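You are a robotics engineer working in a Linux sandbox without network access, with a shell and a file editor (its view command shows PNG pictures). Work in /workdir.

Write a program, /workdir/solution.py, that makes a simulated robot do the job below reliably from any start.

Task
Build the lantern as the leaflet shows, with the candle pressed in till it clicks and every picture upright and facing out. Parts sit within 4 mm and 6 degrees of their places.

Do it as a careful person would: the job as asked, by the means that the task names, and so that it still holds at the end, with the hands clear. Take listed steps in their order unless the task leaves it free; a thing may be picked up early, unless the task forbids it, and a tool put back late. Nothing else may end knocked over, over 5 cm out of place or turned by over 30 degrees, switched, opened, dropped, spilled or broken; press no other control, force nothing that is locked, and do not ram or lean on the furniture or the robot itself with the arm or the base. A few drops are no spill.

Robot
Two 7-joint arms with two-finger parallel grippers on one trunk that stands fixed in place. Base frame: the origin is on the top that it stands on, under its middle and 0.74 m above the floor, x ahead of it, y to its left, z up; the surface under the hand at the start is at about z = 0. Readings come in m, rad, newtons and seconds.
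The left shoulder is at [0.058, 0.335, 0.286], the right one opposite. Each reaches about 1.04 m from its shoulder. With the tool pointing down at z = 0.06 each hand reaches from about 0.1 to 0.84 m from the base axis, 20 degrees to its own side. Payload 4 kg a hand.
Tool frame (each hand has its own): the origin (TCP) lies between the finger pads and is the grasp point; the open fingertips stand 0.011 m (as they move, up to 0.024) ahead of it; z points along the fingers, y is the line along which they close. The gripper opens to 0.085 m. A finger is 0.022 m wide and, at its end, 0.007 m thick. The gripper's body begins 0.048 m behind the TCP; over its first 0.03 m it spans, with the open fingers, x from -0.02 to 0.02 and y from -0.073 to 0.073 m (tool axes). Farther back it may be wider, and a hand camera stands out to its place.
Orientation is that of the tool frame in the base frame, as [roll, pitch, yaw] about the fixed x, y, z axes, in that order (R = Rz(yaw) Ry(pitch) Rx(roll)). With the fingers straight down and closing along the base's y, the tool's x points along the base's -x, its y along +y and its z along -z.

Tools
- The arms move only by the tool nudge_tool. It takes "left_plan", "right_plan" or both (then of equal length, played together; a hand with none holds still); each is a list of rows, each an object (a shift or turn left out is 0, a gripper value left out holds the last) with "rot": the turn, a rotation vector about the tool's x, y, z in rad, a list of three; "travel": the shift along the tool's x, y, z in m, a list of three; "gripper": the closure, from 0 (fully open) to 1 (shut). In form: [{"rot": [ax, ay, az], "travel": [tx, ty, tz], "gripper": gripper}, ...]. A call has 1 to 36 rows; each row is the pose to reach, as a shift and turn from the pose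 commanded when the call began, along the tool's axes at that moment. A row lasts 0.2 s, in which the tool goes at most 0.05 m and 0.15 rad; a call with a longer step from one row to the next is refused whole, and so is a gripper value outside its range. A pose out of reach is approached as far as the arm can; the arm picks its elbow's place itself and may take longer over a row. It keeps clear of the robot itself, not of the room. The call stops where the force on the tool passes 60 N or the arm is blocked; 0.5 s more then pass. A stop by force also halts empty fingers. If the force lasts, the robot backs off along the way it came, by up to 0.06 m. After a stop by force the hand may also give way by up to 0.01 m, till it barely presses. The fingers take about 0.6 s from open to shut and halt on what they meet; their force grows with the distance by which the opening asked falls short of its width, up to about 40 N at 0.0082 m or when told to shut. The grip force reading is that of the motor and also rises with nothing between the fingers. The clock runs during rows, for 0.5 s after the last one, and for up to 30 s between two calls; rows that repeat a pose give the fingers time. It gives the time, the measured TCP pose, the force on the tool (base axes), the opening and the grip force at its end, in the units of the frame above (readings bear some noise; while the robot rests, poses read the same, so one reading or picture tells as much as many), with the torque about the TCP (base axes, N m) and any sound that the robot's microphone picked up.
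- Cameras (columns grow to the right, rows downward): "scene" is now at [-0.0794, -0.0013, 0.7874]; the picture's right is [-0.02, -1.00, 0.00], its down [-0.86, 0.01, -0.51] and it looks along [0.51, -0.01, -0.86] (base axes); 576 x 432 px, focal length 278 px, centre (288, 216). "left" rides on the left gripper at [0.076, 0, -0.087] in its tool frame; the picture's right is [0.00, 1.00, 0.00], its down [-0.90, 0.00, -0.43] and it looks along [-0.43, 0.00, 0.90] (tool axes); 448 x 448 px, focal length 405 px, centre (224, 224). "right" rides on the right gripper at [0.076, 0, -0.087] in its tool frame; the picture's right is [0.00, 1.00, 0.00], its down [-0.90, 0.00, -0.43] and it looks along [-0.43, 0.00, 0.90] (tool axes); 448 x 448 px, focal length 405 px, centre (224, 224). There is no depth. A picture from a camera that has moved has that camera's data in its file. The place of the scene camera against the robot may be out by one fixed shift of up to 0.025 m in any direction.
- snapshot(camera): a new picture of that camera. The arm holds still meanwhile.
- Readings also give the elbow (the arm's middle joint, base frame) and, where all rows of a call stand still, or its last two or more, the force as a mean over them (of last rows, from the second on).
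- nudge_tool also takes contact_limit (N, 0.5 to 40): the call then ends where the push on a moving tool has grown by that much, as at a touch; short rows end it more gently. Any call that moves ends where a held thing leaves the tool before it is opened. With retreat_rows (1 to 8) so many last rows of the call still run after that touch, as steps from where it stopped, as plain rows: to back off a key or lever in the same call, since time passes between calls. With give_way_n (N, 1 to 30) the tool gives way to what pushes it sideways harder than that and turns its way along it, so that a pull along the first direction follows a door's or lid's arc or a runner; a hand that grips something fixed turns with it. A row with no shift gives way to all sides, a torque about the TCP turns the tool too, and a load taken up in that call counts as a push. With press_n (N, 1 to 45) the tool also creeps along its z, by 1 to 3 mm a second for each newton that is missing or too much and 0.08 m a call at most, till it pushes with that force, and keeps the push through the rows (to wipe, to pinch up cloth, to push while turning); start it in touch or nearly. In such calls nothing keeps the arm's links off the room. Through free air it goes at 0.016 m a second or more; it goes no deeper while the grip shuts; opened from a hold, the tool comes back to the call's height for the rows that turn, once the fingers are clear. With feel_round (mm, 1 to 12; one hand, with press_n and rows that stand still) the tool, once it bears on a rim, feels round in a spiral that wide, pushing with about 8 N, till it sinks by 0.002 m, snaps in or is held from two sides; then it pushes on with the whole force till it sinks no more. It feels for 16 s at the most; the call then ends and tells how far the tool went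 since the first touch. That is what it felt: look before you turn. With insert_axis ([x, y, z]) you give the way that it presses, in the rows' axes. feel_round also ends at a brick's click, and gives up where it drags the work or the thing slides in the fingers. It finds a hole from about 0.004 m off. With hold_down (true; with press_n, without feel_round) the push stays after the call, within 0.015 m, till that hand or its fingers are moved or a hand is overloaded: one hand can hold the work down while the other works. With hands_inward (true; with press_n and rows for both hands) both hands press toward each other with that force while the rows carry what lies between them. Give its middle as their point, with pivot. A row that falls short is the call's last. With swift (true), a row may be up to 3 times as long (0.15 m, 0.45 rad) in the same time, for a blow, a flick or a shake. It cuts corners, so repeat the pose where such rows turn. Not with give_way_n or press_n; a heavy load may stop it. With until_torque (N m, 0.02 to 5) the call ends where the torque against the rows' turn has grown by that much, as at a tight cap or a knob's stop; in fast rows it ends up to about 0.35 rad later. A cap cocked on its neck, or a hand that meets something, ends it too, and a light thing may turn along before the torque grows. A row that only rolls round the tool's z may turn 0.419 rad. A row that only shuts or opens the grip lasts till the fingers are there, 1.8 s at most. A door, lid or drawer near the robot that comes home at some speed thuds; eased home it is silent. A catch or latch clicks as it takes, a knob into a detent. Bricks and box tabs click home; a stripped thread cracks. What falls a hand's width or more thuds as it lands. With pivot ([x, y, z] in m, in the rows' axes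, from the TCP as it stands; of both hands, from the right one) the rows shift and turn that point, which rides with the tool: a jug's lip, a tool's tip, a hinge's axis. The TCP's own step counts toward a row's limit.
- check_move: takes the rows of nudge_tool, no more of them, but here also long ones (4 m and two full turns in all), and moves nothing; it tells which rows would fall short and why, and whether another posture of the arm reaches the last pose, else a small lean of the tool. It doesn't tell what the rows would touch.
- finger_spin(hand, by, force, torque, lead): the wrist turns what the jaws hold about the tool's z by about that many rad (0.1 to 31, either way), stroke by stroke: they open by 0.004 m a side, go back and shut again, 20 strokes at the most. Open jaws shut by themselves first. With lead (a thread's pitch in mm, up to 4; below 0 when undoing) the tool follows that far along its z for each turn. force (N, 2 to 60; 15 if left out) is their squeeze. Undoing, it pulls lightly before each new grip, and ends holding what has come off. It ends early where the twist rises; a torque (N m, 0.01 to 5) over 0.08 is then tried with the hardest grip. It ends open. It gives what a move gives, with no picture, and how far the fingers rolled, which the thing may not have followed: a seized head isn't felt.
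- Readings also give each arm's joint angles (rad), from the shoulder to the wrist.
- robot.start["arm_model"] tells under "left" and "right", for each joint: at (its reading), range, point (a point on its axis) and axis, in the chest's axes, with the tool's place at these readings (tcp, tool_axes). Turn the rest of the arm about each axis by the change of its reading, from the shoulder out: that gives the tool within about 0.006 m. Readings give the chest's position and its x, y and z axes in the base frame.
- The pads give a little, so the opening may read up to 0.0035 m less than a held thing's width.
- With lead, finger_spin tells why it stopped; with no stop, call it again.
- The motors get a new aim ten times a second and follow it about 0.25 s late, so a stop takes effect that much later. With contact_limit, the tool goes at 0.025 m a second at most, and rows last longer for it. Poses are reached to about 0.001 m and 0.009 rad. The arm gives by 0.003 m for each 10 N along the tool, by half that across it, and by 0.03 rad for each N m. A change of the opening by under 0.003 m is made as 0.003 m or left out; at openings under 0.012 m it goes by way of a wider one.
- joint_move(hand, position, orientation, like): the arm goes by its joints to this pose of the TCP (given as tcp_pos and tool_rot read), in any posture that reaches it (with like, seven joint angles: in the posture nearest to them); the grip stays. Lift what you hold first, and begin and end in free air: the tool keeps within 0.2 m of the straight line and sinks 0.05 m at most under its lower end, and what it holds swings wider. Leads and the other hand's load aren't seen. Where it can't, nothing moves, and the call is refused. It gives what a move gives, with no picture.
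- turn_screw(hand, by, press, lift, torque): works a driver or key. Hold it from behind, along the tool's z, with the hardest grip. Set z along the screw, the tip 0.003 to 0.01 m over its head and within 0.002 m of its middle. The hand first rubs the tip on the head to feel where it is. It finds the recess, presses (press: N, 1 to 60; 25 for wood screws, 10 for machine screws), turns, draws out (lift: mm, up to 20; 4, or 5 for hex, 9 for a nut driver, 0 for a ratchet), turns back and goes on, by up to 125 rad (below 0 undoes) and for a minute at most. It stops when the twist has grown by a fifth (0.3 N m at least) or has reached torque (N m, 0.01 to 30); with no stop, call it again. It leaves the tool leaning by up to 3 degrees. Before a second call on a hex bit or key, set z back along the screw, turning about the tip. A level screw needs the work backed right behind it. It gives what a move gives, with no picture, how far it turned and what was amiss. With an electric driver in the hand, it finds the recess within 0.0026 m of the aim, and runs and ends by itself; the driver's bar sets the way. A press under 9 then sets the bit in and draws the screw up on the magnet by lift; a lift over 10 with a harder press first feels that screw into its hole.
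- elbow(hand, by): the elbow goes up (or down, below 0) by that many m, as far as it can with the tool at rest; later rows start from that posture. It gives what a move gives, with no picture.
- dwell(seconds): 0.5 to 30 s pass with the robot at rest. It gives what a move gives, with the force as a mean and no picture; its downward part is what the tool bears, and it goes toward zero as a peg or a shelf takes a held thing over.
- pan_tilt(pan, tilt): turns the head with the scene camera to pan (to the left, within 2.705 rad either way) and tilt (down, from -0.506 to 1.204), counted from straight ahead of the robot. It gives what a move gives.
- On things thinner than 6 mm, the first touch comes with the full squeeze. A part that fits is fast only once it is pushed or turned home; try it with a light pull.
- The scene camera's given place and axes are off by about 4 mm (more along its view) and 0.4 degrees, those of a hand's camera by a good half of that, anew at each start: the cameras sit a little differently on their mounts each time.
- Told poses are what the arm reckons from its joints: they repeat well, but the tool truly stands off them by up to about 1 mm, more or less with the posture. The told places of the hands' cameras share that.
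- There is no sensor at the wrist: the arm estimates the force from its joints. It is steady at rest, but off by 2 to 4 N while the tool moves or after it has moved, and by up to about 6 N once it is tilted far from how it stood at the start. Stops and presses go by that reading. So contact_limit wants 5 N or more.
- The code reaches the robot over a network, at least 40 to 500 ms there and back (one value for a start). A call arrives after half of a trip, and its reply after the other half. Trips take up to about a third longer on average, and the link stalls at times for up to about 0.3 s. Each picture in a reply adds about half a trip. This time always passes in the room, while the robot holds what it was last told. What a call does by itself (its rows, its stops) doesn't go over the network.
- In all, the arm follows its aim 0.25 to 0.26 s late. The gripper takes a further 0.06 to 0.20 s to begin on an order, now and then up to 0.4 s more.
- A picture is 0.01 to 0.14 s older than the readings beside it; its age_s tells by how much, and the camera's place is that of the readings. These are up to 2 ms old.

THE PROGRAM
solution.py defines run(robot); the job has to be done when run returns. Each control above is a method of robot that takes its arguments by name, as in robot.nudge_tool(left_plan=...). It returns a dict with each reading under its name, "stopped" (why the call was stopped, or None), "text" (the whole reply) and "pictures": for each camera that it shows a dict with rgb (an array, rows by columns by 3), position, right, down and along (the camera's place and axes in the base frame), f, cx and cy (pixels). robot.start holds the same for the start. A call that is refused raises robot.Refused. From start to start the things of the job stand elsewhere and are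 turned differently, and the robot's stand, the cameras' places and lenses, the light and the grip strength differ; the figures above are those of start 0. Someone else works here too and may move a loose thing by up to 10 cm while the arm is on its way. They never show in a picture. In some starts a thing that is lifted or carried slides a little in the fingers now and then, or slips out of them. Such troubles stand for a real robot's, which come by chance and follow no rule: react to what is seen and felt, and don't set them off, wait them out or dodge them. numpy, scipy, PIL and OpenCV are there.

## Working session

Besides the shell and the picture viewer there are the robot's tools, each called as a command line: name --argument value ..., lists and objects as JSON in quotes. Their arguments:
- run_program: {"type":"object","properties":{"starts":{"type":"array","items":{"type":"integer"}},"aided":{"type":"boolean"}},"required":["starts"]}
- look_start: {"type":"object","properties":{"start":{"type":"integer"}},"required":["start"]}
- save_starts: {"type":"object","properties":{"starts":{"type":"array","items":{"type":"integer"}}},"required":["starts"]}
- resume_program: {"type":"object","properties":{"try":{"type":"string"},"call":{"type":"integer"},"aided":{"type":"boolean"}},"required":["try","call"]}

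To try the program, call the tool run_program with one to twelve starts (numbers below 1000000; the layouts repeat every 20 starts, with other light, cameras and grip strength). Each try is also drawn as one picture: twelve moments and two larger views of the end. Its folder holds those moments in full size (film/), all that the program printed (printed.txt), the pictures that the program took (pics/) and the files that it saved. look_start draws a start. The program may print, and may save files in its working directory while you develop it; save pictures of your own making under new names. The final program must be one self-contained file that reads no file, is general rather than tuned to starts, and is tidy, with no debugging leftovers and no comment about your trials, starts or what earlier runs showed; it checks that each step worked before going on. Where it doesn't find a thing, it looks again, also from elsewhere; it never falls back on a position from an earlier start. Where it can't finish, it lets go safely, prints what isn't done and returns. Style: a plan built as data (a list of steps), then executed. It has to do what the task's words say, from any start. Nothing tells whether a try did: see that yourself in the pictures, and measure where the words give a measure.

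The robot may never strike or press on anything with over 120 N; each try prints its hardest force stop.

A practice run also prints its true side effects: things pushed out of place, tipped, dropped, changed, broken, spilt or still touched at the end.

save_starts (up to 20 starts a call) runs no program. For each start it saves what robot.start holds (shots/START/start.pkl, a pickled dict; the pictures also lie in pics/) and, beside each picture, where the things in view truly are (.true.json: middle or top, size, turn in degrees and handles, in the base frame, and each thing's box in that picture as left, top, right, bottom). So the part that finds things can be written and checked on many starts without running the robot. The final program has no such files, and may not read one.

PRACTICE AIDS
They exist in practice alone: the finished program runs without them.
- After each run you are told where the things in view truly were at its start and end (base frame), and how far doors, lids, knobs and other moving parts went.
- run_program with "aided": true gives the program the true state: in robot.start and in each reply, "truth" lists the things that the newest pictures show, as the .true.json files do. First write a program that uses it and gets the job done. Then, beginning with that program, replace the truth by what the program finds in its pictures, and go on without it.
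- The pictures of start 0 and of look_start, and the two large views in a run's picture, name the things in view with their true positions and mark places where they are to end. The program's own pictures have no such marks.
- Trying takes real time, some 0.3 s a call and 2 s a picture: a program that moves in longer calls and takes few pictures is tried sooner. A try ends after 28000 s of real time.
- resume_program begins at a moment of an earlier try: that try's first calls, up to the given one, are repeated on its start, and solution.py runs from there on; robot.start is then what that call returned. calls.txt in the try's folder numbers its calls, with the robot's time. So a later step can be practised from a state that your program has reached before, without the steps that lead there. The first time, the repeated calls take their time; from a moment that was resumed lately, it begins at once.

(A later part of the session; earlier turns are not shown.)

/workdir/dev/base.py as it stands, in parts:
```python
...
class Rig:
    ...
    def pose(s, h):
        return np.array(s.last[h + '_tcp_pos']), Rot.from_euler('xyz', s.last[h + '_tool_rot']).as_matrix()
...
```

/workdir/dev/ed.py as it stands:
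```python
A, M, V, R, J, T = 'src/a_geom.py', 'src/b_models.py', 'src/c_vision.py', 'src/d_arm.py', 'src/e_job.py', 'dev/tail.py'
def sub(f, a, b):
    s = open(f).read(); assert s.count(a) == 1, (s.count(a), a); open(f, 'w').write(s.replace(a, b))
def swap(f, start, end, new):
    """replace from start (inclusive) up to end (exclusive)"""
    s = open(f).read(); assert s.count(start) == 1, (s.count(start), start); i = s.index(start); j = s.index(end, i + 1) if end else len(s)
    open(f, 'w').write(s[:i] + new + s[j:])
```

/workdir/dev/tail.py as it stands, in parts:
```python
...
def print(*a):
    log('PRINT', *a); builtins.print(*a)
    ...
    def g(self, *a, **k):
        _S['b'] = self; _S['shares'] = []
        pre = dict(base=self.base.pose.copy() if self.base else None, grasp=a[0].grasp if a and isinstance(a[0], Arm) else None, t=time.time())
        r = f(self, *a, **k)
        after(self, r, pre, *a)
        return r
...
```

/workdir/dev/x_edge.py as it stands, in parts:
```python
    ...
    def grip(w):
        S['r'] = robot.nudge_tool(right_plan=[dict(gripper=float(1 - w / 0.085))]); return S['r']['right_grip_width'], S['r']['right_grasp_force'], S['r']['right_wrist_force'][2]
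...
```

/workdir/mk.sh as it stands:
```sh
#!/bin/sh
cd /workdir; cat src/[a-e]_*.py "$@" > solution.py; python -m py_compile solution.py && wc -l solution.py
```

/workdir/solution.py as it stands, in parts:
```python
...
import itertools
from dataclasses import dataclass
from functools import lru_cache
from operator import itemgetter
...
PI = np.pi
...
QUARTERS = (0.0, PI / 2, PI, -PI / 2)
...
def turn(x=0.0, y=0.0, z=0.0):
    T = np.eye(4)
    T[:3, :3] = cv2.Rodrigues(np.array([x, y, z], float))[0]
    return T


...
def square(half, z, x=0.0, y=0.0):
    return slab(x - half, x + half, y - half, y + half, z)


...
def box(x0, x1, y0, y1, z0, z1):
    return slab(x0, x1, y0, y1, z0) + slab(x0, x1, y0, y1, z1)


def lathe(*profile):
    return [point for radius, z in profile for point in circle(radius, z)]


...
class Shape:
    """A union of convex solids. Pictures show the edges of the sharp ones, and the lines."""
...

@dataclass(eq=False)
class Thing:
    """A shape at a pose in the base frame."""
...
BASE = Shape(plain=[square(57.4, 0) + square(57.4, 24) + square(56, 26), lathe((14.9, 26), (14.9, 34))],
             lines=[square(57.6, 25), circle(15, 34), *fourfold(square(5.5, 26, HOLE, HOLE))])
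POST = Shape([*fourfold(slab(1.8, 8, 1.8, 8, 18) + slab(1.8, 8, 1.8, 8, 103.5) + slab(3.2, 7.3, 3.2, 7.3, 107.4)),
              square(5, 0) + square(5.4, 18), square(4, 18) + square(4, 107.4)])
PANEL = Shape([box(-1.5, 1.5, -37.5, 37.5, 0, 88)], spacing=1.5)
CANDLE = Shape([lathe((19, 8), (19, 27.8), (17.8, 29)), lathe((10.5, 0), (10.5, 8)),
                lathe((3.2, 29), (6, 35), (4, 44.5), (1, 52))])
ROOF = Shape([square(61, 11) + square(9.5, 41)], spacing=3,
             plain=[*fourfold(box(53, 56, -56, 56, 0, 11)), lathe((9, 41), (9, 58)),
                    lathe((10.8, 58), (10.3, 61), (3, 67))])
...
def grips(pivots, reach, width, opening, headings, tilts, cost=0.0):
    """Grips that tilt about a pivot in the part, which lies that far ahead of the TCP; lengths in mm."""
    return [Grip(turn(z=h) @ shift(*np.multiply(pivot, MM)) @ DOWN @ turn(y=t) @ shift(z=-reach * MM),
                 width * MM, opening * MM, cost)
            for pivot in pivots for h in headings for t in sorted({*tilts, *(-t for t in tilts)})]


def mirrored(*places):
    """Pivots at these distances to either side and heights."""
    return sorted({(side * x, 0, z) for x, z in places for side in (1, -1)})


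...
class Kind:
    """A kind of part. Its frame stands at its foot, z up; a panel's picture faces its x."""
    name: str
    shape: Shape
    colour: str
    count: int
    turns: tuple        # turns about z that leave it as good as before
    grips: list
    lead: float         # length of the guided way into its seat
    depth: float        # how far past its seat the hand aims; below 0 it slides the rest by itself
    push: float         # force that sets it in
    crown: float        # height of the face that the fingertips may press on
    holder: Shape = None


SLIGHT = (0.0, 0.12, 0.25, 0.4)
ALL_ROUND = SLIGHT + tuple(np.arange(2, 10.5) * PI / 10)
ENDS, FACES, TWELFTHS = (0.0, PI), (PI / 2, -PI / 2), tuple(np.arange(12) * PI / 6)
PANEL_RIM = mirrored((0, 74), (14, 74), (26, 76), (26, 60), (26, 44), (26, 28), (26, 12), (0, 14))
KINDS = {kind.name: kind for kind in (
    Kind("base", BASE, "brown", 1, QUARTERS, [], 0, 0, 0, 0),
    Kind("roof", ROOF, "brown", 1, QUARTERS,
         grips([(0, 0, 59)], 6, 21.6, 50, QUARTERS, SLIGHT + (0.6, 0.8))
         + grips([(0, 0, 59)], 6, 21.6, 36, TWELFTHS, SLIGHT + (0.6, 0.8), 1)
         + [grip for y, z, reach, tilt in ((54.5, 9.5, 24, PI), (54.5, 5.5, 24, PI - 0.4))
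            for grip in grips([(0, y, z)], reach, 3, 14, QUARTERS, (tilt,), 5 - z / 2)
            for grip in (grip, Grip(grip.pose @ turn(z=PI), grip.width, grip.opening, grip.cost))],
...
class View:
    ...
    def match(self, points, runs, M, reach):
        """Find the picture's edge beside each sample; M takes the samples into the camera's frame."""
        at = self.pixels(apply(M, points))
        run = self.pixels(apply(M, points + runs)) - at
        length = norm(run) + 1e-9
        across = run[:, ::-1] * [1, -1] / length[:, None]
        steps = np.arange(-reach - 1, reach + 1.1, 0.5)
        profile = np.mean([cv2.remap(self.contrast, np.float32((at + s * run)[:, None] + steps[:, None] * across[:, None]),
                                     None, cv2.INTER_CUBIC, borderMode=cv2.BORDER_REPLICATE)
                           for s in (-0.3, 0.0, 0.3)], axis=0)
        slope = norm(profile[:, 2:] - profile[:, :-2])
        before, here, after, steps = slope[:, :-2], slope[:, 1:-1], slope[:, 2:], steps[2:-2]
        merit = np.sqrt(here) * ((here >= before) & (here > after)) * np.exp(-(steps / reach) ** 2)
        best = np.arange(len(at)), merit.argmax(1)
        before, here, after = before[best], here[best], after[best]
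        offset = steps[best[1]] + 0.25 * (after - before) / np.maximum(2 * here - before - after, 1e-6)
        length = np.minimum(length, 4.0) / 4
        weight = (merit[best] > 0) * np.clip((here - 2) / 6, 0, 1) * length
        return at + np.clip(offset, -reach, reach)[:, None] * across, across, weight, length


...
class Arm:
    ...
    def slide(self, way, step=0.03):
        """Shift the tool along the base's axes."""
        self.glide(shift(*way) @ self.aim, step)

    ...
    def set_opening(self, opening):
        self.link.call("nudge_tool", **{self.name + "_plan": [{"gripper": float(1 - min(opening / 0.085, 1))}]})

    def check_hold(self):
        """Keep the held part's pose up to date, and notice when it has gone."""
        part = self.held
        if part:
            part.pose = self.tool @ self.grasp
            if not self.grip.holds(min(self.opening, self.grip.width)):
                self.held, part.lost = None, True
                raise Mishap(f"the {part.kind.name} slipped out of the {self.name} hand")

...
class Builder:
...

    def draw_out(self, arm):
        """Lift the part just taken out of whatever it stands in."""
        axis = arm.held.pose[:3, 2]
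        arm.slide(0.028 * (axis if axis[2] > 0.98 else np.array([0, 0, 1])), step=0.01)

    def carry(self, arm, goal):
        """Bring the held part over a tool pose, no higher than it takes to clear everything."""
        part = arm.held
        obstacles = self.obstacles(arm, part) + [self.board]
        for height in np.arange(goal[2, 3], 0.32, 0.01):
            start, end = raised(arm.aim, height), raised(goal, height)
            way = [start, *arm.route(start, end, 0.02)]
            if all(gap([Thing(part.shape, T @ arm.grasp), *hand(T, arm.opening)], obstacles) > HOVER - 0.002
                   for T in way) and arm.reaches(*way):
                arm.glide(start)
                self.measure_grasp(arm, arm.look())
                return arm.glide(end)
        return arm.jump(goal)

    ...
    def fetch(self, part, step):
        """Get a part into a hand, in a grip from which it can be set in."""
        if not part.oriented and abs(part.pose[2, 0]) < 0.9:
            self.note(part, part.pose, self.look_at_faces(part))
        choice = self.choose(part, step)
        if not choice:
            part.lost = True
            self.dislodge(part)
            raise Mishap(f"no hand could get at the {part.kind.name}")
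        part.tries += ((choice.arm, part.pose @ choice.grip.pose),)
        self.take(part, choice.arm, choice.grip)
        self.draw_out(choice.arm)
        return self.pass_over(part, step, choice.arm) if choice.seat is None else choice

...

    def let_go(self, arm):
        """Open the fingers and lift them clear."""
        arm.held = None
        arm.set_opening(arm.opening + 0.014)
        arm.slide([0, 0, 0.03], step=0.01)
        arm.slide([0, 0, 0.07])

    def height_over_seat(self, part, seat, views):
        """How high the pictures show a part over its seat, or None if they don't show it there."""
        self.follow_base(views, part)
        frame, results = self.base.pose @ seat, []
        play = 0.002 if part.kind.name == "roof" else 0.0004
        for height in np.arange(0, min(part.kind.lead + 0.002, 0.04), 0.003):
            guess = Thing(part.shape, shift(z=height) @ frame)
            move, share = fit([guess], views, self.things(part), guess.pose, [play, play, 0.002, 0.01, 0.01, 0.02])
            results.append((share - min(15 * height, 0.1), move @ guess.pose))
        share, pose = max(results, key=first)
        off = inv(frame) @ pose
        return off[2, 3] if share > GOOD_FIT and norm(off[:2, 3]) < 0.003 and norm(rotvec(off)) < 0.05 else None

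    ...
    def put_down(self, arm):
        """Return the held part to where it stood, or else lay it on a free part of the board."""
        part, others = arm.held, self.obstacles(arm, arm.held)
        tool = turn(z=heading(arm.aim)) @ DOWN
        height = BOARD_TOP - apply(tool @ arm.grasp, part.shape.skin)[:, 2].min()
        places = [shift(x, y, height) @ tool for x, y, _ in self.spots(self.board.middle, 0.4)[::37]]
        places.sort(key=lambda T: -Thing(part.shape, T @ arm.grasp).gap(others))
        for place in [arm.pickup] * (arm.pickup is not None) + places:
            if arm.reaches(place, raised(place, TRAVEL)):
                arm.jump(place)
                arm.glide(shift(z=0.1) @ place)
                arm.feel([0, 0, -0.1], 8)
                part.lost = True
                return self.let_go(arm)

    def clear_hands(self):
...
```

```bash
cd /workdir; cp solution.py tmp/solution_pre_tidy.py; python - <<'E'
import sys; sys.path.insert(0,'dev')
from ed import *
sub(V, '''        profile = np.mean([cv2.remap(self.contrast, np.float32((at + s * run)[:, None] + steps[:, None] * across[:, None]),
                                     None, cv2.INTER_CUBIC, borderMode=cv2.BORDER_REPLICATE)
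                           for s in (-0.3, 0.0, 0.3)], axis=0)
''', '''        tracks = [np.float32((at + s * run)[:, None] + steps[:, None] * across[:, None]) for s in (-0.3, 0.0, 0.3)]
        profile = np.mean([cv2.remap(self.contrast, track, None, cv2.INTER_CUBIC, borderMode=cv2.BORDER_REPLICATE)
                           for track in tracks], axis=0)
''')
swap(M, 'def mirrored(', '@dataclass(eq=False)\nclass Kind', '''def both_ways(some):
    """The grips, and the same ones with the hand turned half round."""
    return [replace(grip, pose=grip.pose @ turn(z=angle)) for grip in some for angle in (0.0, PI)]


def mirrored(*places):
    """Pivots at these distances to either side and heights."""
    return sorted({(side * x, 0, z) for x, z in places for side in (1, -1)})


SLIGHT = (0.0, 0.12, 0.25, 0.4)
ALL_ROUND = SLIGHT + tuple(np.arange(2, 10.5) * PI / 10)
ENDS, FACES, TWELFTHS = (0.0, PI), (PI / 2, -PI / 2), tuple(np.arange(12) * PI / 6)


def roof_grips():
    """By the knob; by the skirt, for a roof that lies on its back."""
    knob, tilts = [(0, 0, 59)], SLIGHT + (0.6, 0.8)
    return (grips(knob, 6, 21.6, 50, QUARTERS, tilts) + grips(knob, 6, 21.6, 36, TWELFTHS, tilts, cost=1)
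            + both_ways(grips([(0, 54.5, 9.5)], 24, 3, 14, QUARTERS, (PI,), cost=0.25))
            + both_ways(grips([(0, 54.5, 5.5)], 24, 3, 14, QUARTERS, (PI - 0.4,), cost=2.25)))


def post_grips():
    """By the top; anywhere along it, for a post that has fallen."""
    found = grips([(0, 0, 90)], 4, 16, 34, QUARTERS, SLIGHT)
    for z, reach in itertools.product((90, 75, 50, 40, 28), (16, 23)):
        cost = 0.5 + abs(z - 50) / 100 + reach / 100
        found += grips([(0, 0, z)], reach, 16, 27, QUARTERS, ALL_ROUND + (0.8,), cost)
    return found


def panel_grips():
    """By the faces, from the top or anywhere round the rim; across the edges, for a panel that lies flat."""
    found = grips([(0, 0, 58)], 4, 3, 25, FACES, SLIGHT) + grips([(0, 0, 74)], 4, 3, 25, FACES, SLIGHT, cost=0.8)
    rim = mirrored((0, 74), (14, 74), (26, 76), (26, 60), (26, 44), (26, 28), (26, 12), (0, 14))
    for reach in (6, 20):
        found += grips(rim, reach, 3, 15, FACES, ALL_ROUND, cost=1 + reach / 20)
    for z in (44, 32, 56, 20, 68, 12):
        for reach, tilt in ((6, 0), (10.7, 0), (13.4, 0.25), (16.3, 0.5)):
            cost = 1 + abs(z - 44) / 40 + reach / 10
            found += grips([(0, 0, z)], reach, 75, 84, ENDS, (PI / 2 - tilt, PI / 2 + tilt), cost)
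    return found


def candle_grips():
    """Across the cup, from above; from any side, for a candle that has fallen."""
    return (grips([(0, 0, 19)], 10, 38, 66, QUARTERS, SLIGHT)
            + grips([(0, 0, 18)], 12, 38, 50, TWELFTHS, ALL_ROUND, cost=0.5))


''')
swap(M, '    turns: tuple        # turns about z', None, '''    turns: tuple            # turns about z that leave it as good as before
    grips: list = ()
    lead: float = 0.0       # length of the guided way into its seat
    depth: float = 0.0      # how far past its seat the hand aims; below 0 it slides the rest by itself
    push: float = 0.0       # force that sets it in
    crown: float = 0.0      # height of the face that the fingertips may press on
    holder: Shape = None    # what it stands in on the kit board


KINDS = {kind.name: kind for kind in (
    Kind("base", BASE, "brown", 1, QUARTERS),
    Kind("roof", ROOF, "brown", 1, QUARTERS, roof_grips(), lead=0.008, depth=0.007, push=10, crown=0.067),
    Kind("post", POST, "brown", 4, QUARTERS, post_grips(), lead=0.018, depth=0.007, push=12, crown=0.1075,
         holder=Shape(plain=[square(9.5, 0) + square(9.5, 17.9)])),
    Kind("panel", PANEL, "white", 4, (0.0,), panel_grips(), lead=0.090, depth=-0.020, push=12, crown=0.088,
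         holder=Shape(plain=[box(-4.5, 4.5, -41, 41, 0, 12)])),
    Kind("candle", CANDLE, "white", 1, tuple(np.arange(8) * PI / 4), candle_grips(),
         lead=0.008, depth=0.012, push=25, crown=0.029, holder=Shape(plain=[lathe((15, 0), (15, 7))])),
)}
''')
sub(A, 'from dataclasses import dataclass\n', 'from dataclasses import dataclass, replace\n')
# hand-only actions belong to the arm
swap(J, '    def draw_out(self, arm):', '    def carry(', '')
swap(J, '    def let_go(self, arm):', '    def height_over_seat(', '')
sub(J, 'self.draw_out(choice.arm)', 'choice.arm.draw_out()')
sub(J, 'return self.let_go(arm)', 'return arm.let_go()')
sub(J, '        self.let_go(arm)\n', '        arm.let_go()\n')
sub(R, '    def check_hold(self):', '''    def draw_out(self):
        """Lift the part just taken out of whatever it stands in."""
        axis = self.held.pose[:3, 2]
        self.slide(0.028 * (axis if axis[2] > 0.98 else np.array([0, 0, 1])), step=0.01)

    def let_go(self):
        """Open the fingers and lift them clear."""
        self.held = None
        self.set_opening(self.opening + 0.014)
        self.slide([0, 0, 0.03], step=0.01)
        self.slide([0, 0, 0.07])

    def check_hold(self):''')
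E
./mk.sh; grep -n "draw_out\|let_go" dev/*.py; python - <<'E'
import numpy as np, runpy
a=runpy.run_path('/workdir/tmp/solution_pre_tidy.py'); b=runpy.run_path('/workdir/solution.py')
for k in a['KINDS']:
    x,y=a['KINDS'][k],b['KINDS'][k]
    same=len(x.grips)==len(y.grips) and all(np.allclose(g.pose,h.pose) and np.allclose([g.width,g.opening,g.cost],[h.width,h.opening,h.cost]) for g,h in zip(x.grips,y.grips))
    print(k,len(x.grips),len(y.grips),same,[getattr(x,f)==getattr(y,f) for f in ('colour','count','turns','lead','depth','push','crown')], (x.holder is None and y.holder is None) or np.allclose(x.holder.skin,y.holder.skin))
E
awk 'length>120 {print FILENAME": "FNR": "length}' src/*.py; python dev/plan.py
```

```text
1591 solution.py
base 0 0 True [True, True, True, True, True, True, True] True
roof 208 208 True [True, True, True, True, True, True, True] True
post 1108 1108 True [True, True, True, True, True, True, True] True
panel 1572 1572 True [True, True, True, True, True, True, True] True
candle 328 328 True [True, True, True, True, True, True, True] True
0.345 -0.04 21 can(0.26,0.10) l 0.00 1.6>2.4 | pos(0.27,0.23) l 0.00 3.1>3.1 | pos(0.39,0.23) l 0.00 3.1>-0.0 | pos(0.27,0.30) l 0.12 3.1>1.6 | pos(0.39,0.30) l 0.00 3.1>1.6 | pan(0.39,-0.20) r 0.03 -1.6>1.6 | pan(0.26,-0.20) r 0.03 -1.6>3.1 | pan(0.39,-0.33) r 0.03 -1.6>-0.0 | pan(0.26,-0.33) r 0.12 -1.6>-1.6 | roo(0.41,0.12) l 0.00 3.1>1.6
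0.345 0.01 12 can(0.26,0.15) l 0.00 3.1>2.4 | pos(0.27,0.28) l 0.12 3.1>3.1 | pos(0.39,0.28) l 0.00 3.1>-0.0 | pos(0.27,0.35) l 0.12 3.1>1.6 | pos(0.39,0.35) l 0.00 3.1>1.6 | pan(0.39,-0.15) r 0.03 -1.6>1.6 | pan(0.26,-0.15) r 0.03 -1.6>3.1 | pan(0.39,-0.28) r 0.03 -1.6>-0.0 | pan(0.26,-0.28) r 0.12 -1.6>-1.6 | roo(0.41,0.17) l 0.00 3.1>1.6
0.345 -0.14 10 can(0.26,0.00) l 0.00 1.6>2.4 | pos(0.27,0.12) l 0.00 3.1>3.1 | pos(0.39,0.12) l 0.00 3.1>-0.0 | pos(0.27,0.20) l 0.00 3.1>1.6 | pos(0.39,0.20) l 0.00 3.1>1.6 | pan(0.39,-0.30) r 0.03 -1.6>1.6 | pan(0.26,-0.30) r 0.25 1.6>0.0 | pan(0.39,-0.43) r 0.03 1.6>-3.1 | pan(0.26,-0.43) r 0.03 -1.6>-1.6 | roo(0.41,0.02) l 0.00 3.1>1.6
0.345 -0.09 7 can(0.26,0.05) l 0.00 1.6>2.4 | pos(0.27,0.18) l 0.00 3.1>3.1 | pos(0.39,0.18) l 0.00 3.1>-0.0 | pos(0.27,0.25) l 0.00 3.1>1.6 | pos(0.39,0.25) l 0.00 3.1>1.6 | pan(0.39,-0.25) r 0.03 -1.6>1.6 | pan(0.26,-0.25) r 0.03 -1.6>3.1 | pan(0.39,-0.38) r 0.03 1.6>-3.1 | pan(0.26,-0.38) r 0.12 1.6>1.6 | roo(0.41,0.07) l 0.00 3.1>1.6
0.295 -0.04 45 can(0.21,0.10) l 0.00 1.6>2.4 | pos(0.22,0.23) l 0.12 3.1>3.1 | pos(0.34,0.23) l 0.00 3.1>-0.0 | pos(0.22,0.30) l 0.25 3.1>1.6 | pos(0.34,0.30) l 0.00 3.1>1.6 | pan(0.34,-0.20) r 0.03 -1.6>1.6 | pan(0.21,-0.20) l 0.03 1.6>-0.0 | pan(0.34,-0.33) r 0.03 -1.6>-0.0 | pan(0.21,-0.33) l 0.12 1.6>1.6 | roo(0.36,0.12) l 0.00 3.1>1.6
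```

run_program --starts '[100,101,102,103,104,105]'

```text
start 100: the program ran to its end; ended at 1161 s after 470 calls; force stops 0; side effects: none; picture: runs/029_start100/film.png
truly, at the start (base frame, m): grooved post middle [0.275, 0.225, 0.062], turned -90.0 degrees; grooved post middle [0.275, 0.3, 0.062], turned -90.0 degrees; grooved post middle [0.395, 0.225, 0.062], turned -90.0 degrees; grooved post middle [0.395, 0.3, 0.062], turned -90.0 degrees; picture panel middle [0.266, -0.2, 0.052], turned -90.0 degrees; picture panel middle [0.267, -0.325, 0.052], turned -90.0 degrees; picture panel middle [0.396, -0.2, 0.052], turned -90.0 degrees; picture panel middle [0.397, -0.325, 0.052], turned -90.0 degrees; lantern roof middle [0.415, 0.12, 0.042], turned -90.0 degrees; electric candle middle [0.26, 0.1, 0.035], turned -90.0 degrees; lantern base middle [0.335, -0.04, 0.025], turned -90.0 degrees; lantern leaflet middle [0.633, -0.043, 0.133], turned -89.0 degrees; lantern kit board middle [0.345, -0.04, 0.013], turned -90.0 degrees
truly, at the end (base frame, m): grooved post middle [0.281, 0.003, 0.07], turned 180.0 degrees; grooved post middle [0.28, -0.081, 0.07], turned -92.0 degrees; picture panel middle [0.28, -0.039, 0.078], turned -91.0 degrees; lantern roof middle [0.322, -0.039, 0.15], turned 179.0 degrees; lantern base middle [0.322, -0.04, 0.025], turned -91.0 degrees; lantern kit board middle [0.345, -0.04, 0.013], turned -90.0 degrees; lantern leaflet middle [0.633, -0.043, 0.133], turned -89.0 degrees
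front panel: it does not sit as it should.
front panel: the hands could not pass the panel over.
The lantern is built.

start 101: the program ran to its end; ended at 587 s after 289 calls; force stops 0; side effects: none; picture: runs/029_start101/film.png
truly, at the start (base frame, m): grooved post middle [0.275, 0.275, 0.062], turned -90.0 degrees; grooved post middle [0.275, 0.35, 0.062], turned -90.0 degrees; grooved post middle [0.395, 0.275, 0.062], turned -90.0 degrees; grooved post middle [0.395, 0.35, 0.062], turned -90.0 degrees; picture panel middle [0.266, -0.15, 0.052], turned -90.0 degrees; picture panel middle [0.267, -0.275, 0.052], turned -90.0 degrees; picture panel middle [0.396, -0.15, 0.052], turned -90.0 degrees; picture panel middle [0.397, -0.275, 0.052], turned -90.0 degrees; lantern roof middle [0.415, 0.17, 0.042], turned -90.0 degrees; electric candle middle [0.26, 0.15, 0.035], turned -90.0 degrees; lantern leaflet middle [0.633, -0.027, 0.133], turned -90.0 degrees; lantern base middle [0.335, 0.01, 0.025], turned -90.0 degrees; lantern kit board middle [0.345, 0.01, 0.013], turned -90.0 degrees
truly, at the end (base frame, m): grooved post middle [0.293, -0.032, 0.07], turned -90.0 degrees; grooved post middle [0.293, 0.052, 0.07], turned -180.0 degrees; picture panel middle [0.293, 0.011, 0.078], turned -90.0 degrees; lantern roof middle [0.336, 0.012, 0.15], turned -180.0 degrees; lantern base middle [0.335, 0.01, 0.025], turned -90.0 degrees; lantern kit board middle [0.345, 0.01, 0.013], turned -90.0 degrees; lantern leaflet middle [0.633, -0.027, 0.133], turned -90.0 degrees
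The lantern is built.

start 102: the program ran to its end; ended at 1127 s after 468 calls; force stops 0; side effects: none; picture: runs/029_start102/film.png
truly, at the start (base frame, m): grooved post middle [0.225, 0.225, 0.062], turned -90.0 degrees; grooved post middle [0.225, 0.3, 0.062], turned -90.0 degrees; grooved post middle [0.345, 0.225, 0.062], turned -90.0 degrees; grooved post middle [0.345, 0.3, 0.062], turned -90.0 degrees; picture panel middle [0.216, -0.2, 0.052], turned -90.0 degrees; picture panel middle [0.217, -0.325, 0.052], turned -90.0 degrees; picture panel middle [0.346, -0.2, 0.052], turned -90.0 degrees; picture panel middle [0.347, -0.325, 0.052], turned -90.0 degrees; lantern roof middle [0.365, 0.12, 0.042], turned -90.0 degrees; electric candle middle [0.21, 0.1, 0.035], turned -90.0 degrees; lantern base middle [0.285, -0.04, 0.025], turned -90.0 degrees; lantern leaflet middle [0.583, -0.06, 0.133], turned -88.0 degrees; lantern kit board middle [0.295, -0.04, 0.013], turned -90.0 degrees
truly, at the end (base frame, m): grooved post middle [0.243, -0.082, 0.07], turned -90.0 degrees; grooved post middle [0.243, 0.002, 0.07], turned 180.0 degrees; picture panel middle [0.243, -0.04, 0.078], turned -90.0 degrees; lantern roof middle [0.285, -0.039, 0.15], turned -90.0 degrees; lantern base middle [0.285, -0.04, 0.025], turned -90.0 degrees; lantern kit board middle [0.295, -0.04, 0.013], turned -90.0 degrees; lantern leaflet middle [0.583, -0.06, 0.133], turned -88.0 degrees
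back left post: the post slipped out of the left hand.
roof: the roof would not go in.
roof: the roof is not where it was.
The lantern is built.

start 103: the program ran to its end; ended at 1415 s after 528 calls; force stops 0; side effects: none; picture: runs/029_start103/film.png
truly, at the start (base frame, m): grooved post middle [0.275, 0.125, 0.062], turned -90.0 degrees; grooved post middle [0.275, 0.2, 0.062], turned -90.0 degrees; grooved post middle [0.395, 0.125, 0.062], turned -90.0 degrees; grooved post middle [0.395, 0.2, 0.062], turned -90.0 degrees; picture panel middle [0.267, -0.3, 0.052], turned -90.0 degrees; picture panel middle [0.267, -0.425, 0.052], turned -90.0 degrees; picture panel middle [0.397, -0.3, 0.052], turned -90.0 degrees; picture panel middle [0.397, -0.425, 0.052], turned -90.0 degrees; lantern roof middle [0.415, 0.02, 0.042], turned -90.0 degrees; electric candle middle [0.26, 0.0, 0.035], turned -90.0 degrees; lantern leaflet middle [0.638, -0.144, 0.133], turned -90.0 degrees; lantern base middle [0.335, -0.14, 0.025], turned -90.0 degrees; lantern kit board middle [0.345, -0.14, 0.013], turned -90.0 degrees
truly, at the end (base frame, m): grooved post middle [0.293, -0.182, 0.07], turned -90.0 degrees; grooved post middle [0.293, -0.098, 0.07], turned -180.0 degrees; picture panel middle [0.293, -0.14, 0.078], turned -90.0 degrees; lantern roof middle [0.335, -0.139, 0.15], turned 90.0 degrees
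front panel: the panel slipped out of the right hand.
front panel: the panel could not be made out in the right hand.
front panel: the panel slipped out of the right hand.
front panel: the left arm was stopped: stopped (left hand): the arm was blocked (forearm on something outside); the commanded pose is now the measured one.
While clearing the hands, the panel slipped out of the right hand.
roof: the roof is not where it was.
The lantern is built.

start 104: the program ran to its end; ended at 693 s after 311 calls; force stops 0; side effects: none; picture: runs/029_start104/film.png
truly, at the start (base frame, m): grooved post middle [0.225, 0.225, 0.062], turned -90.0 degrees; grooved post middle [0.225, 0.3, 0.062], turned -90.0 degrees; grooved post middle [0.345, 0.225, 0.062], turned -90.0 degrees; grooved post middle [0.345, 0.3, 0.062], turned -90.0 degrees; picture panel middle [0.216, -0.2, 0.052], turned -90.0 degrees; picture panel middle [0.216, -0.325, 0.052], turned -90.0 degrees; picture panel middle [0.346, -0.2, 0.052], turned -90.0 degrees; picture panel middle [0.346, -0.325, 0.052], turned -90.0 degrees; lantern roof middle [0.365, 0.12, 0.042], turned -90.0 degrees; electric candle middle [0.21, 0.1, 0.035], turned -90.0 degrees; lantern leaflet middle [0.581, -0.07, 0.133], turned -92.0 degrees; lantern base middle [0.285, -0.04, 0.025], turned -90.0 degrees; lantern kit board middle [0.295, -0.04, 0.013], turned -90.0 degrees
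truly, at the end (base frame, m): grooved post middle [0.243, -0.082, 0.07], turned -90.0 degrees; grooved post middle [0.243, 0.002, 0.07], turned -180.0 degrees; picture panel middle [0.243, -0.04, 0.078], turned -90.0 degrees; lantern roof middle [0.286, -0.038, 0.15], turned 180.0 degrees; lantern base middle [0.285, -0.04, 0.025], turned -90.0 degrees; lantern kit board middle [0.295, -0.04, 0.013], turned -90.0 degrees; lantern leaflet middle [0.581, -0.07, 0.133], turned -92.0 degrees
The lantern is built.

start 105: the program ran to its end; ended at 617 s after 282 calls; force stops 0; side effects: none; picture: runs/029_start105/film.png
truly, at the start (base frame, m): grooved post middle [0.225, 0.225, 0.062], turned -90.0 degrees; grooved post middle [0.225, 0.3, 0.062], turned -90.0 degrees; grooved post middle [0.345, 0.225, 0.062], turned -90.0 degrees; grooved post middle [0.345, 0.3, 0.062], turned -90.0 degrees; picture panel middle [0.216, -0.2, 0.052], turned -90.0 degrees; picture panel middle [0.216, -0.325, 0.052], turned -90.0 degrees; picture panel middle [0.346, -0.2, 0.052], turned -90.0 degrees; picture panel middle [0.346, -0.325, 0.052], turned -90.0 degrees; lantern roof middle [0.365, 0.12, 0.042], turned -90.0 degrees; electric candle middle [0.21, 0.1, 0.035], turned -90.0 degrees; lantern leaflet middle [0.559, -0.098, 0.133], turned -90.0 degrees; lantern base middle [0.285, -0.04, 0.025], turned -90.0 degrees; lantern kit board middle [0.295, -0.04, 0.013], turned -90.0 degrees
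truly, at the end (base frame, m): grooved post middle [0.243, -0.082, 0.07], turned -90.0 degrees; grooved post middle [0.243, 0.002, 0.07], turned -180.0 degrees; picture panel middle [0.243, -0.04, 0.078], turned -90.0 degrees; lantern roof middle [0.285, -0.041, 0.15], turned -180.0 degrees; lantern base middle [0.285, -0.04, 0.025], turned -90.0 degrees; lantern kit board middle [0.295, -0.04, 0.013], turned -90.0 degrees
The lantern is built.
```

View /workdir/runs/029_start103/film.png

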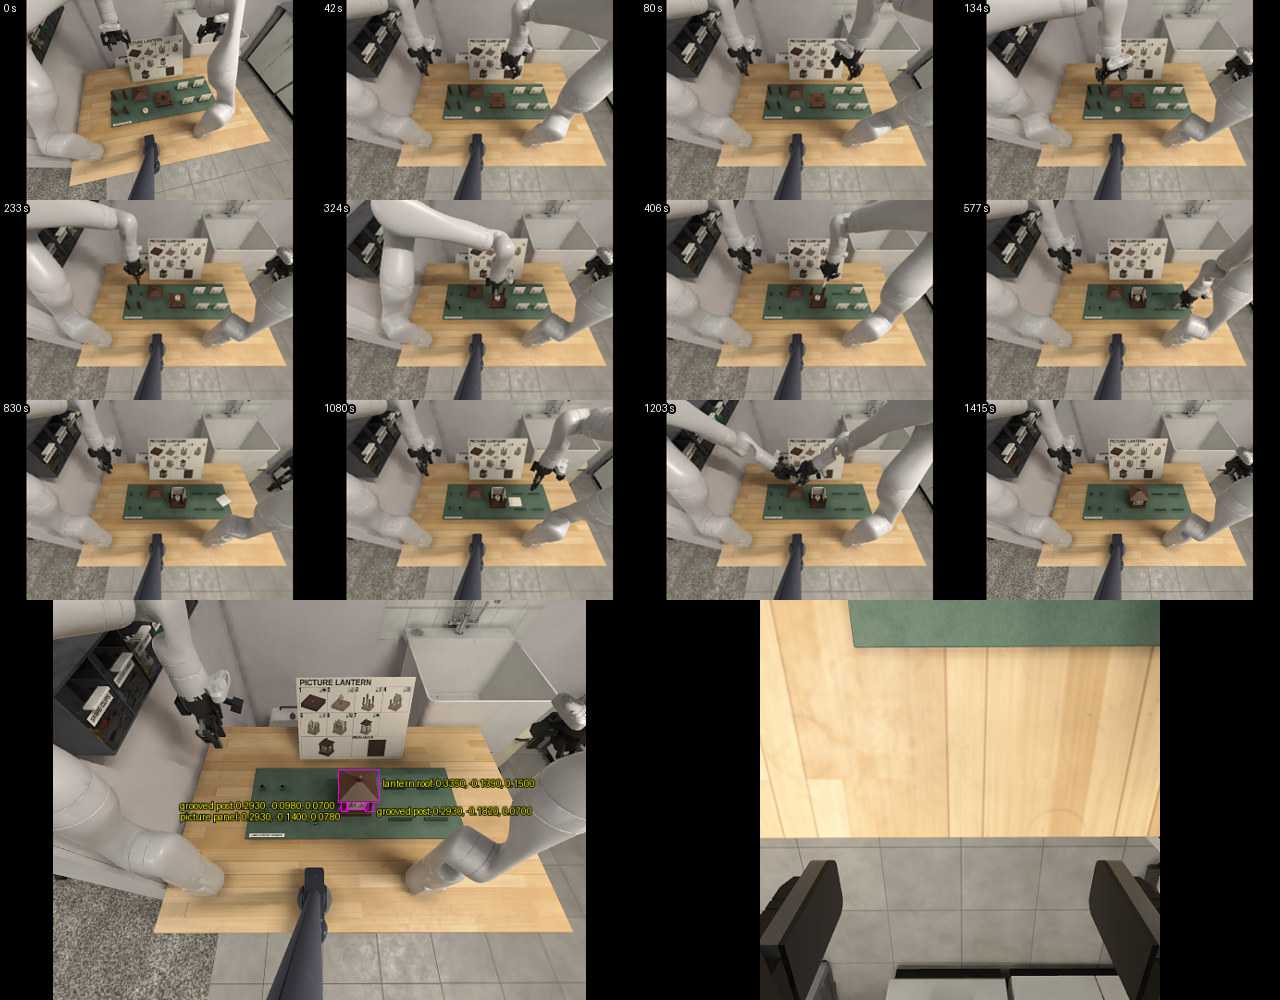

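```bash
cd /workdir; cat dev/pics.py; ls runs/029_start103 | head; head -c 1500 runs/029_start103/calls.txt; echo; grep -n -i "stop\|block" runs/029_start103/calls.txt | head -40
```

```text
import sys, os
from PIL import Image, ImageDraw
S = int(os.environ.get('S', 320)); C = int(os.environ.get('C', 4)); ims = []
for a in sys.argv[1:]:
    if 'start' in a: d = f'/workdir/runs/{a}/pics/'; continue
    f = next(x for x in os.listdir(d) if x.startswith(a + '_') and x.endswith('png'))
    im = Image.open(d + f).convert('RGB').resize((S, S)); ImageDraw.Draw(im).text((4, 4), d[-13:-6] + ' ' + f, fill=(255, 0, 255)); ims.append(im)
W = Image.new('RGB', (C * S, -(-len(ims) // C) * S))
for i, im in enumerate(ims): W.paste(im, (i % C * S, i // C * S))
W.save('/workdir/tmp/z.png')
calls.txt
film
film.png
pics
printed.txt
solution.py
1 14.9 s joint_move
2 19.4 s joint_move
3 20.9 s pan_tilt
4 21.2 s snapshot
5 28.8 s joint_move
6 30.1 s nudge_tool
7 30.5 s snapshot
8 35.2 s nudge_tool
9 37.4 s nudge_tool
10 37.8 s snapshot
11 42.2 s nudge_tool
12 52.7 s joint_move
13 54.2 s nudge_tool
14 54.5 s snapshot
15 58.1 s nudge_tool
16 58.5 s snapshot
17 61.4 s nudge_tool
18 61.7 s snapshot
19 65.4 s nudge_tool
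20 65.7 s snapshot
21 68.0 s nudge_tool
22 79.5 s joint_move
23 80.6 s nudge_tool
24 81.0 s snapshot
25 85.4 s nudge_tool
26 85.8 s snapshot
27 90.2 s nudge_tool
28 90.5 s snapshot
29 104.4 s joint_move
30 107.8 s joint_move
31 109.2 s nudge_tool
32 109.6 s snapshot
33 113.2 s nudge_tool
34 113.6 s snapshot
35 116.6 s nudge_tool
36 116.9 s snapshot
37 120.8 s nudge_tool
38 121.1 s snapshot
39 123.2 s nudge_tool
40 133.6 s joint_move
41 134.6 s nudge_tool
42 134.9 s snapshot
43 139.3 s nudge_tool
44 139.7 s snapshot
45 144.1 s nudge_tool
46 144.4 s snapshot
47 182.8 s joint_move
48 184.2 s nudge_tool
49 185.8 s nudge_tool
50 187.2 s nudge_tool
51 187.6 s snapshot
52 189.0 s nudge_tool
53 191.5 s nudge_tool
54 193.5 s nudge_tool
55 195.0 s nudge_tool
56 196.5 s nudge_tool
57 196.8 s snapshot
58 199.6 s nudge_tool
59 199.9 s snapshot
60 201.6 s nudge_tool
61 201.9 s snapshot
62 203.6 s nudge_tool
63 206.6 s nudge_tool
64 208.5 s nudge_tool
65 210.2 s nudge_tool
66 211.7 s nudge_tool
67 212.8 s nudge_tool
68 213.1 s snapshot
69 215.6 s nudge_tool
70 218.2 s joint_move
71 219.4 s nudge_tool
72 220.7 s nudge_tool
```

```bash
cd /workdir; cat runs/029_start103/printed.txt; sed -n '235,470p' runs/029_start103/calls.txt | awk '{printf "%s:%s:%s ", $1,$2,substr($4,1,2)}'; echo; ls runs/029_start103/pics | grep png | tr '\n' ' '; cat dev/tail.py; cat dev/lg.sh
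```

```text
front panel: the panel slipped out of the right hand.
front panel: the panel could not be made out in the right hand.
front panel: the panel slipped out of the right hand.
front panel: the left arm was stopped: stopped (left hand): the arm was blocked (forearm on something outside); the commanded pose is now the measured one.
While clearing the hands, the panel slipped out of the right hand.
roof: the roof is not where it was.
The lantern is built.
235:533.5:nu 236:534.7:nu 237:536.2:nu 238:537.6:nu 239:539.1:nu 240:539.5:sn 241:541.9:nu 242:547.3:jo 243:549.0:nu 244:550.4:nu 245:550.7:sn 246:552.4:nu 247:558.6:jo 248:559.8:nu 249:560.1:sn 250:562.6:nu 251:566.8:jo 252:568.5:nu 253:569.9:nu 254:571.3:nu 255:571.6:sn 256:573.1:nu 257:575.6:nu 258:577.0:nu 259:578.4:nu 260:580.3:nu 261:581.5:nu 262:590.9:jo 263:592.6:nu 264:593.6:nu 265:594.0:sn 266:598.4:nu 267:598.8:sn 268:602.4:nu 269:602.8:sn 270:621.6:jo 271:623.0:nu 272:623.3:sn 273:627.0:nu 274:627.3:sn 275:631.0:nu 276:631.4:sn 277:651.5:nu 278:657.2:jo 279:658.3:nu 280:660.1:nu 281:661.4:nu 282:661.7:sn 283:663.2:nu 284:665.7:nu 285:666.9:nu 286:668.3:nu 287:671.4:nu 288:676.9:jo 289:678.5:nu 290:682.9:jo 291:684.9:jo 292:687.1:jo 293:689.9:jo 294:693.9:jo 295:696.3:nu 296:700.2:jo 297:702.3:nu 298:708.3:nu 299:709.5:nu 300:711.3:nu 301:712.7:nu 302:714.4:nu 303:723.1:jo 304:724.1:nu 305:724.5:sn 306:728.9:nu 307:729.2:sn 308:733.7:nu 309:734.0:sn 310:755.6:jo 311:757.2:nu 312:757.6:sn 313:762.0:nu 314:762.3:sn 315:766.8:nu 316:767.1:sn 317:785.6:nu 318:799.1:jo 319:800.2:nu 320:802.0:nu 321:803.3:nu 322:803.6:sn 323:805.1:nu 324:807.6:nu 325:809.3:nu 326:810.8:nu 327:813.7:nu 328:817.9:jo 329:819.3:nu 330:820.4:nu 331:820.7:sn 332:825.1:nu 333:825.4:sn 334:829.9:nu 335:830.2:sn 336:849.6:jo 337:851.0:nu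 338:851.4:sn 339:855.9:nu 340:856.2:sn 341:860.6:nu 342:860.9:sn 343:876.5:nu 344:881.7:jo 345:882.7:nu 346:884.7:nu 347:885.9:nu 348:886.2:sn 349:887.7:nu 350:890.2:nu 351:891.5:nu 352:893.0:nu 353:896.1:nu 354:903.9:jo 355:905.8:nu 356:909.9:jo 357:911.3:nu 358:912.4:nu 359:912.7:sn 360:915.5:nu 361:915.9:sn 362:919.5:nu 363:919.9:sn 364:922.7:nu 365:923.1:sn 366:928.7:jo 367:929.8:nu 368:930.2:sn 369:936.9:jo 370:938.0:nu 371:938.4:sn 372:943.8:jo 373:945.6:nu 374:957.1:jo 375:958.8:nu 376:962.7:jo 377:963.7:nu 378:964.1:sn 379:967.8:nu 380:968.2:sn 381:970.0:nu 382:973.8:jo 383:983.6:jo 384:989.6:jo 385:992.0:nu 386:995.9:jo 387:998.1:nu 388:1004.0:nu 389:1007.4:nu 390:1017.5:jo 391:1018.8:nu 392:1019.8:nu 393:1020.2:sn 394:1024.7:nu 395:1025.0:sn 396:1029.5:nu 397:1029.8:sn 398:1051.2:jo 399:1052.7:nu 400:1053.0:sn 401:1057.4:nu 402:1057.7:sn 403:1062.1:nu 404:1062.5:sn 405:1079.9:nu 406:1082.8:jo 407:1083.9:nu 408:1085.8:nu 409:1087.0:nu 410:1087.3:sn 411:1088.9:nu 412:1091.3:nu 413:1092.6:nu 414:1094.0:nu 415:1097.4:nu 416:1107.7:jo 417:1109.5:nu 418:1113.2:jo 419:1114.2:nu 420:1114.6:sn 421:1118.2:nu 422:1118.6:sn 423:1121.5:nu 424:1121.8:sn 425:1125.4:nu 426:1125.7:sn 427:1141.1:jo 428:1142.2:nu 429:1142.5:sn 430:1153.5:jo 431:1154.5:nu 432:1154.8:sn 433:1164.1:jo 434:1166.0:nu 435:1171.3:nu 436:1173.6:nu 437:1175.5:nu 438:1179.5:jo 439:1180.5:nu 440:1181.0:sn 441:1183.9:nu 442:1184.3:sn 443:1187.3:nu 444:1190.1:jo 445:1195.2:jo 446:1196.6:nu 447:1197.6:nu 448:1198.9:nu 449:1199.2:sn 450:1200.9:nu 451:1203.3:nu 452:1204.8:nu 453:1206.1:nu 454:1207.9:nu 455:1219.1:jo 456:1221.0:nu 457:1221.4:sn 458:1226.6:nu 459:1227.7:nu 460:1228.0:sn 461:1229.9:nu 462:1230.3:sn 463:1232.1:nu 464:1237.7:nu 465:1239.1:nu 466:1240.6:nu 467:1242.2:nu 468:1242.5:sn 469:1245.5:nu 470:1257.5:jo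 
000_left.png 000_right.png 000_scene.png 006_scene.png 010_right.png 014_right.png 020_right.png 023_right.png 025_right.png 028_right.png 033_right.png 036_right.png 038_right.png 044_left.png 047_left.png 049_left.png 052_left.png 057_left.png 059_left.png 062_left.png 068_left.png 075_left.png 077_left.png 079_left.png 087_left.png 094_left.png 101_left.png 103_left.png 105_left.png 113_left.png 120_left.png 127_left.png 130_left.png 132_left.png 140_left.png 147_left.png 153_left.png 156_left.png 158_left.png 165_left.png 172_left.png 178_left.png 181_left.png 183_left.png 190_left.png 198_right.png 204_right.png 208_right.png 210_right.png 217_right.png 223_right.png 227_right.png 234_right.png 240_right.png 242_right.png 244_right.png 252_right.png 257_right.png 264_right.png 266_right.png 268_right.png 275_right.png 281_right.png 285_right.png 291_right.png 302_right.png 304_right.png 306_right.png 310_right.png 312_right.png 314_right.png 321_right.png 345_right.png 347_right.png 350_right.png 353_right.png 355_right.png 357_right.png 364_right.png 373_right.png 375_right.png 378_right.png 381_right.png 383_right.png 385_right.png 392_right.png 403_left.png 405_left.png 407_left.png 410_left.png 413_left.png 416_left.png 423_left.png 425_left.png 439_right.png 441_right.png 444_right.png 447_right.png 449_right.png 451_right.png 458_right.png 468_left.png 470_left.png 472_left.png 474_left.png 478_left.png 481_left.png 491_left.png 493_left.png 500_left.png 509_left.png 512_left.png 514_left.png 520_left.png 525_right.png 528_right.png 530_right.png 532_right.png 538_left.png 543_left.png 545_left.png 547_left.png 551_left.png 553_left.png 555_left.png 561_left.png 567_left.png 570_left.png 572_left.png 579_left.png 

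# ======== dev only ========
import builtins, pickle, time, traceback, sys
from PIL import Image
np.set_printoptions(precision=4, suppress=True, linewidth=200)
_S = dict(n=0, t0=time.time(), truth=[], link=None)
def log(*a):
    with open('log.txt', 'a') as f: builtins.print(f"{_S['link'].readings['time_s'] if _S['link'] else 0:6.1f}", *a, file=f)
def print(*a):
    log('PRINT', *a); builtins.print(*a)
def mm(v): return np.round(np.array(v) * 1000, 1)
def desc(T): return f"{mm(T[:3, 3])} r{np.round(rotvec(T), 3)}"
_call = Link.call
def call(self, control, *a, **k):
    _S['link'] = self
    try: r = _call(self, control, *a, **k)
    except Mishap as m:
        log('    REFUSED', str(m)[:250], k.get('position', '')); raise
    _S['reply'] = r
    short = [l for l in r['text'].splitlines() if 'short' in l or 'reach' in l]
    if short: log('    SHORT', short[0][:250])
    heard = [l for l in r['text'].splitlines() if l.startswith('heard')]
    if r['stopped'] or heard: log('   ', control, str(r['stopped'])[:110], heard)
    return r
Link.call = call
_look = Arm.look
def look(self):
    v = _look(self); _S['n'] += 1; r = dict(_S['reply'])
    v.name = f"{_S['n']:03d}"; v.truth = r.get('truth', [])
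    r.update(tool=self.tool, opening=self.opening, mount=self.mount, why=sys._getframe(1).f_code.co_name)
    b = _S.get('b')
    if b: r['things'] = [(next((k for k, x in KINDS.items() if x.shape is t.shape), 'fix'), t.pose) for t in b.things()]
    pickle.dump(r, open(f'v_{v.name}.pkl', 'wb')); _S['view'] = v
    return v
Arm.look = look
def tr(name, near):
    c = [o for o in getattr(_S.get('view'), 'truth', []) if name in o['name']]
    if not c: return ''
    o = min(c, key=lambda o: norm(np.array(o['centre']) - near))
    return f"| true-est {mm(np.array(o['centre']) - near)} tilt {o['tilt']} yaw {o['yaw']}"
_fit = fit
def fit(things, views, others, frame, spread, reaches=(5, 3, 2, 2)):
    move, share = _fit(things, views, others, frame, spread, reaches)
    _S.setdefault('shares', []).append(round(share, 2)); _S.setdefault('tilts', []).append(round(float(norm(rotvec(move)[:2])), 3))
    return move, share
def wrapm(name, after):
    f = getattr(Builder, name)
    def g(self, *a, **k):
        _S['b'] = self; _S['shares'] = []
        pre = dict(base=self.base.pose.copy() if self.base else None, grasp=a[0].grasp if a and isinstance(a[0], Arm) else None, t=time.time())
        r = f(self, *a, **k)
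        after(self, r, pre, *a)
        return r
    setattr(Builder, name, g)
vn = lambda: getattr(_S.get('view'), 'name', '')
wrapm('calibrate', lambda b, r, p, arm: log('calib', arm.name, desc(arm.mount), 'base', desc(b.base.pose), tr('base', b.base.middle)))
wrapm('survey', lambda b, r, p: [log('board', desc(b.board.pose))] + [log('part', x.kind.name, desc(x.pose), 'lost' * x.lost, 'unread' * (not x.oriented)) for x in b.loose])
wrapm('follow_base', lambda b, r, p, *a: log('   base', vn(), _S['shares'], mm(b.base.pose[:2, 3] - p['base'][:2, 3]), round(rotvec(b.base.pose)[2], 4), tr('base', b.base.middle)))
wrapm('measure_grasp', lambda b, r, p, arm, v: log('   grasp', vn(), max(_S['shares'], default=0), 'foot', mm(arm.grasp[:3, 3]), 'd', mm((arm.grasp - p['grasp'])[:3, 3]), mm(rotvec(arm.grasp @ inv(p['grasp']))), tr(arm.held.kind.name, arm.held.middle)))
wrapm('take', lambda b, r, p, part, arm, grip: log('take', part.kind.name, arm.name, vn(), max(_S['shares']), 'head', round(heading(arm.tool), 2), 'lean', round(lean(arm.tool), 2), 'glean', round(lean(grip.pose), 2), 'w', arm.opening, b.link.readings[arm.name + '_grasp_force'], desc(part.pose), tr(part.kind.name, part.middle)))
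wrapm('set_in', lambda b, r, p, part, arm, seat: log('set', part.kind.name, 'head', round(heading(arm.tool), 2), 'off', mm((part.pose - b.base.pose @ seat)[:3, 3]), 'F', b.link.readings[arm.name + '_wrist_force']))
wrapm('height_over_seat', lambda b, r, p, part, *a: log('seat', part.kind.name, vn(), _S['shares'][1:4], None if r is None else mm(r), tr(part.kind.name, part.middle)))
wrapm('find_again', lambda b, r, p, part: log('found', part.kind.name, vn(), max(_S['shares']), desc(part.pose), 'up', np.round(part.pose[:3, 2], 2), 'x', np.round(part.pose[:3, 0], 2), part.oriented, tr(part.kind.name, part.middle), round(time.time() - p['t'])))
_ltm = motif_score
def motif_score(*a):
    r = _ltm(*a); _S.setdefault('motif', []).append(round(float(r), 2)); return r
_rp = read_picture
def read_picture(*a):
    _S['motif'] = []; r = _rp(*a)
    log('   motif', np.array(_S['motif']).reshape(4, -1).max(1, initial=0)); return r
wrapm('is_framed', lambda b, r, p, *a: log('   framed', r, _S['shares'], _S['tilts'][-2:]))
wrapm('press', lambda b, r, p, part, *a: log('PRESSED', part.kind.name))
wrapm('put_down', lambda b, r, p, *a: log('PUT DOWN'))
wrapm('dislodge', lambda b, r, p, *a: log('DISLODGED', [mm(x.tool[:3, 3]) for x in b.arms]))
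wrapm('choose', lambda b, r, p, part, step: r and (r.grip.cost or r.seat is None) and log('choose', r.arm.name, 'pass' * (r.seat is None), 'cost', round(r.grip.cost, 2), desc(r.grip.pose), 'w', r.grip.width, round(time.time() - p['t'])))
_polish = polish
def polish(kind, pose, views, others):
    s, P = _polish(kind, pose, views, others); log('   polish', vn(), len(views), round(s, 2), desc(inv(pose) @ P)); return s, P
wrapm('find_lantern', lambda b, r, p, *a: log('LANTERN FOUND', desc(b.base.pose)))
_run = run
def run(robot):
    try: _run(robot)
    except Exception:
        log(traceback.format_exc()[-(60 if 'TimeoutError' in traceback.format_exc() else 1500):]); builtins.print(traceback.format_exc()[-90:])
    log('real', round(time.time() - _S['t0']))
#!/bin/sh
# filtered log
grep -v "grasp\|  base\|part \|calib\|motif\|force on the tool\|seat \|set \|take .*glean 0.0 \|STEP\|framed True\|board\|heard: snap" /workdir/runs/$1*/log.txt | sed 's/the commanded pose is now the measured one//; s/true-est/t-e/; s/  */ /g' | cut -c1-${2:-190}
```

```bash
cd /workdir; cp solution.py tmp/solution_029.py; cat > solution.py <<'E'
def run(robot):
    print(robot.start["text"][:1800])
    robot.pan_tilt(pan=0.3, tilt=0.6)
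    robot.snapshot(camera="scene")
    robot.pan_tilt(pan=1.0, tilt=0.4)
    robot.snapshot(camera="scene")
    robot.snapshot(camera="left")
E
python dev/pics.py 029_start103 291 302 321 345 364 392 403 405 407 410 413 416 423 425 458 468
```

```text
(no output)
```

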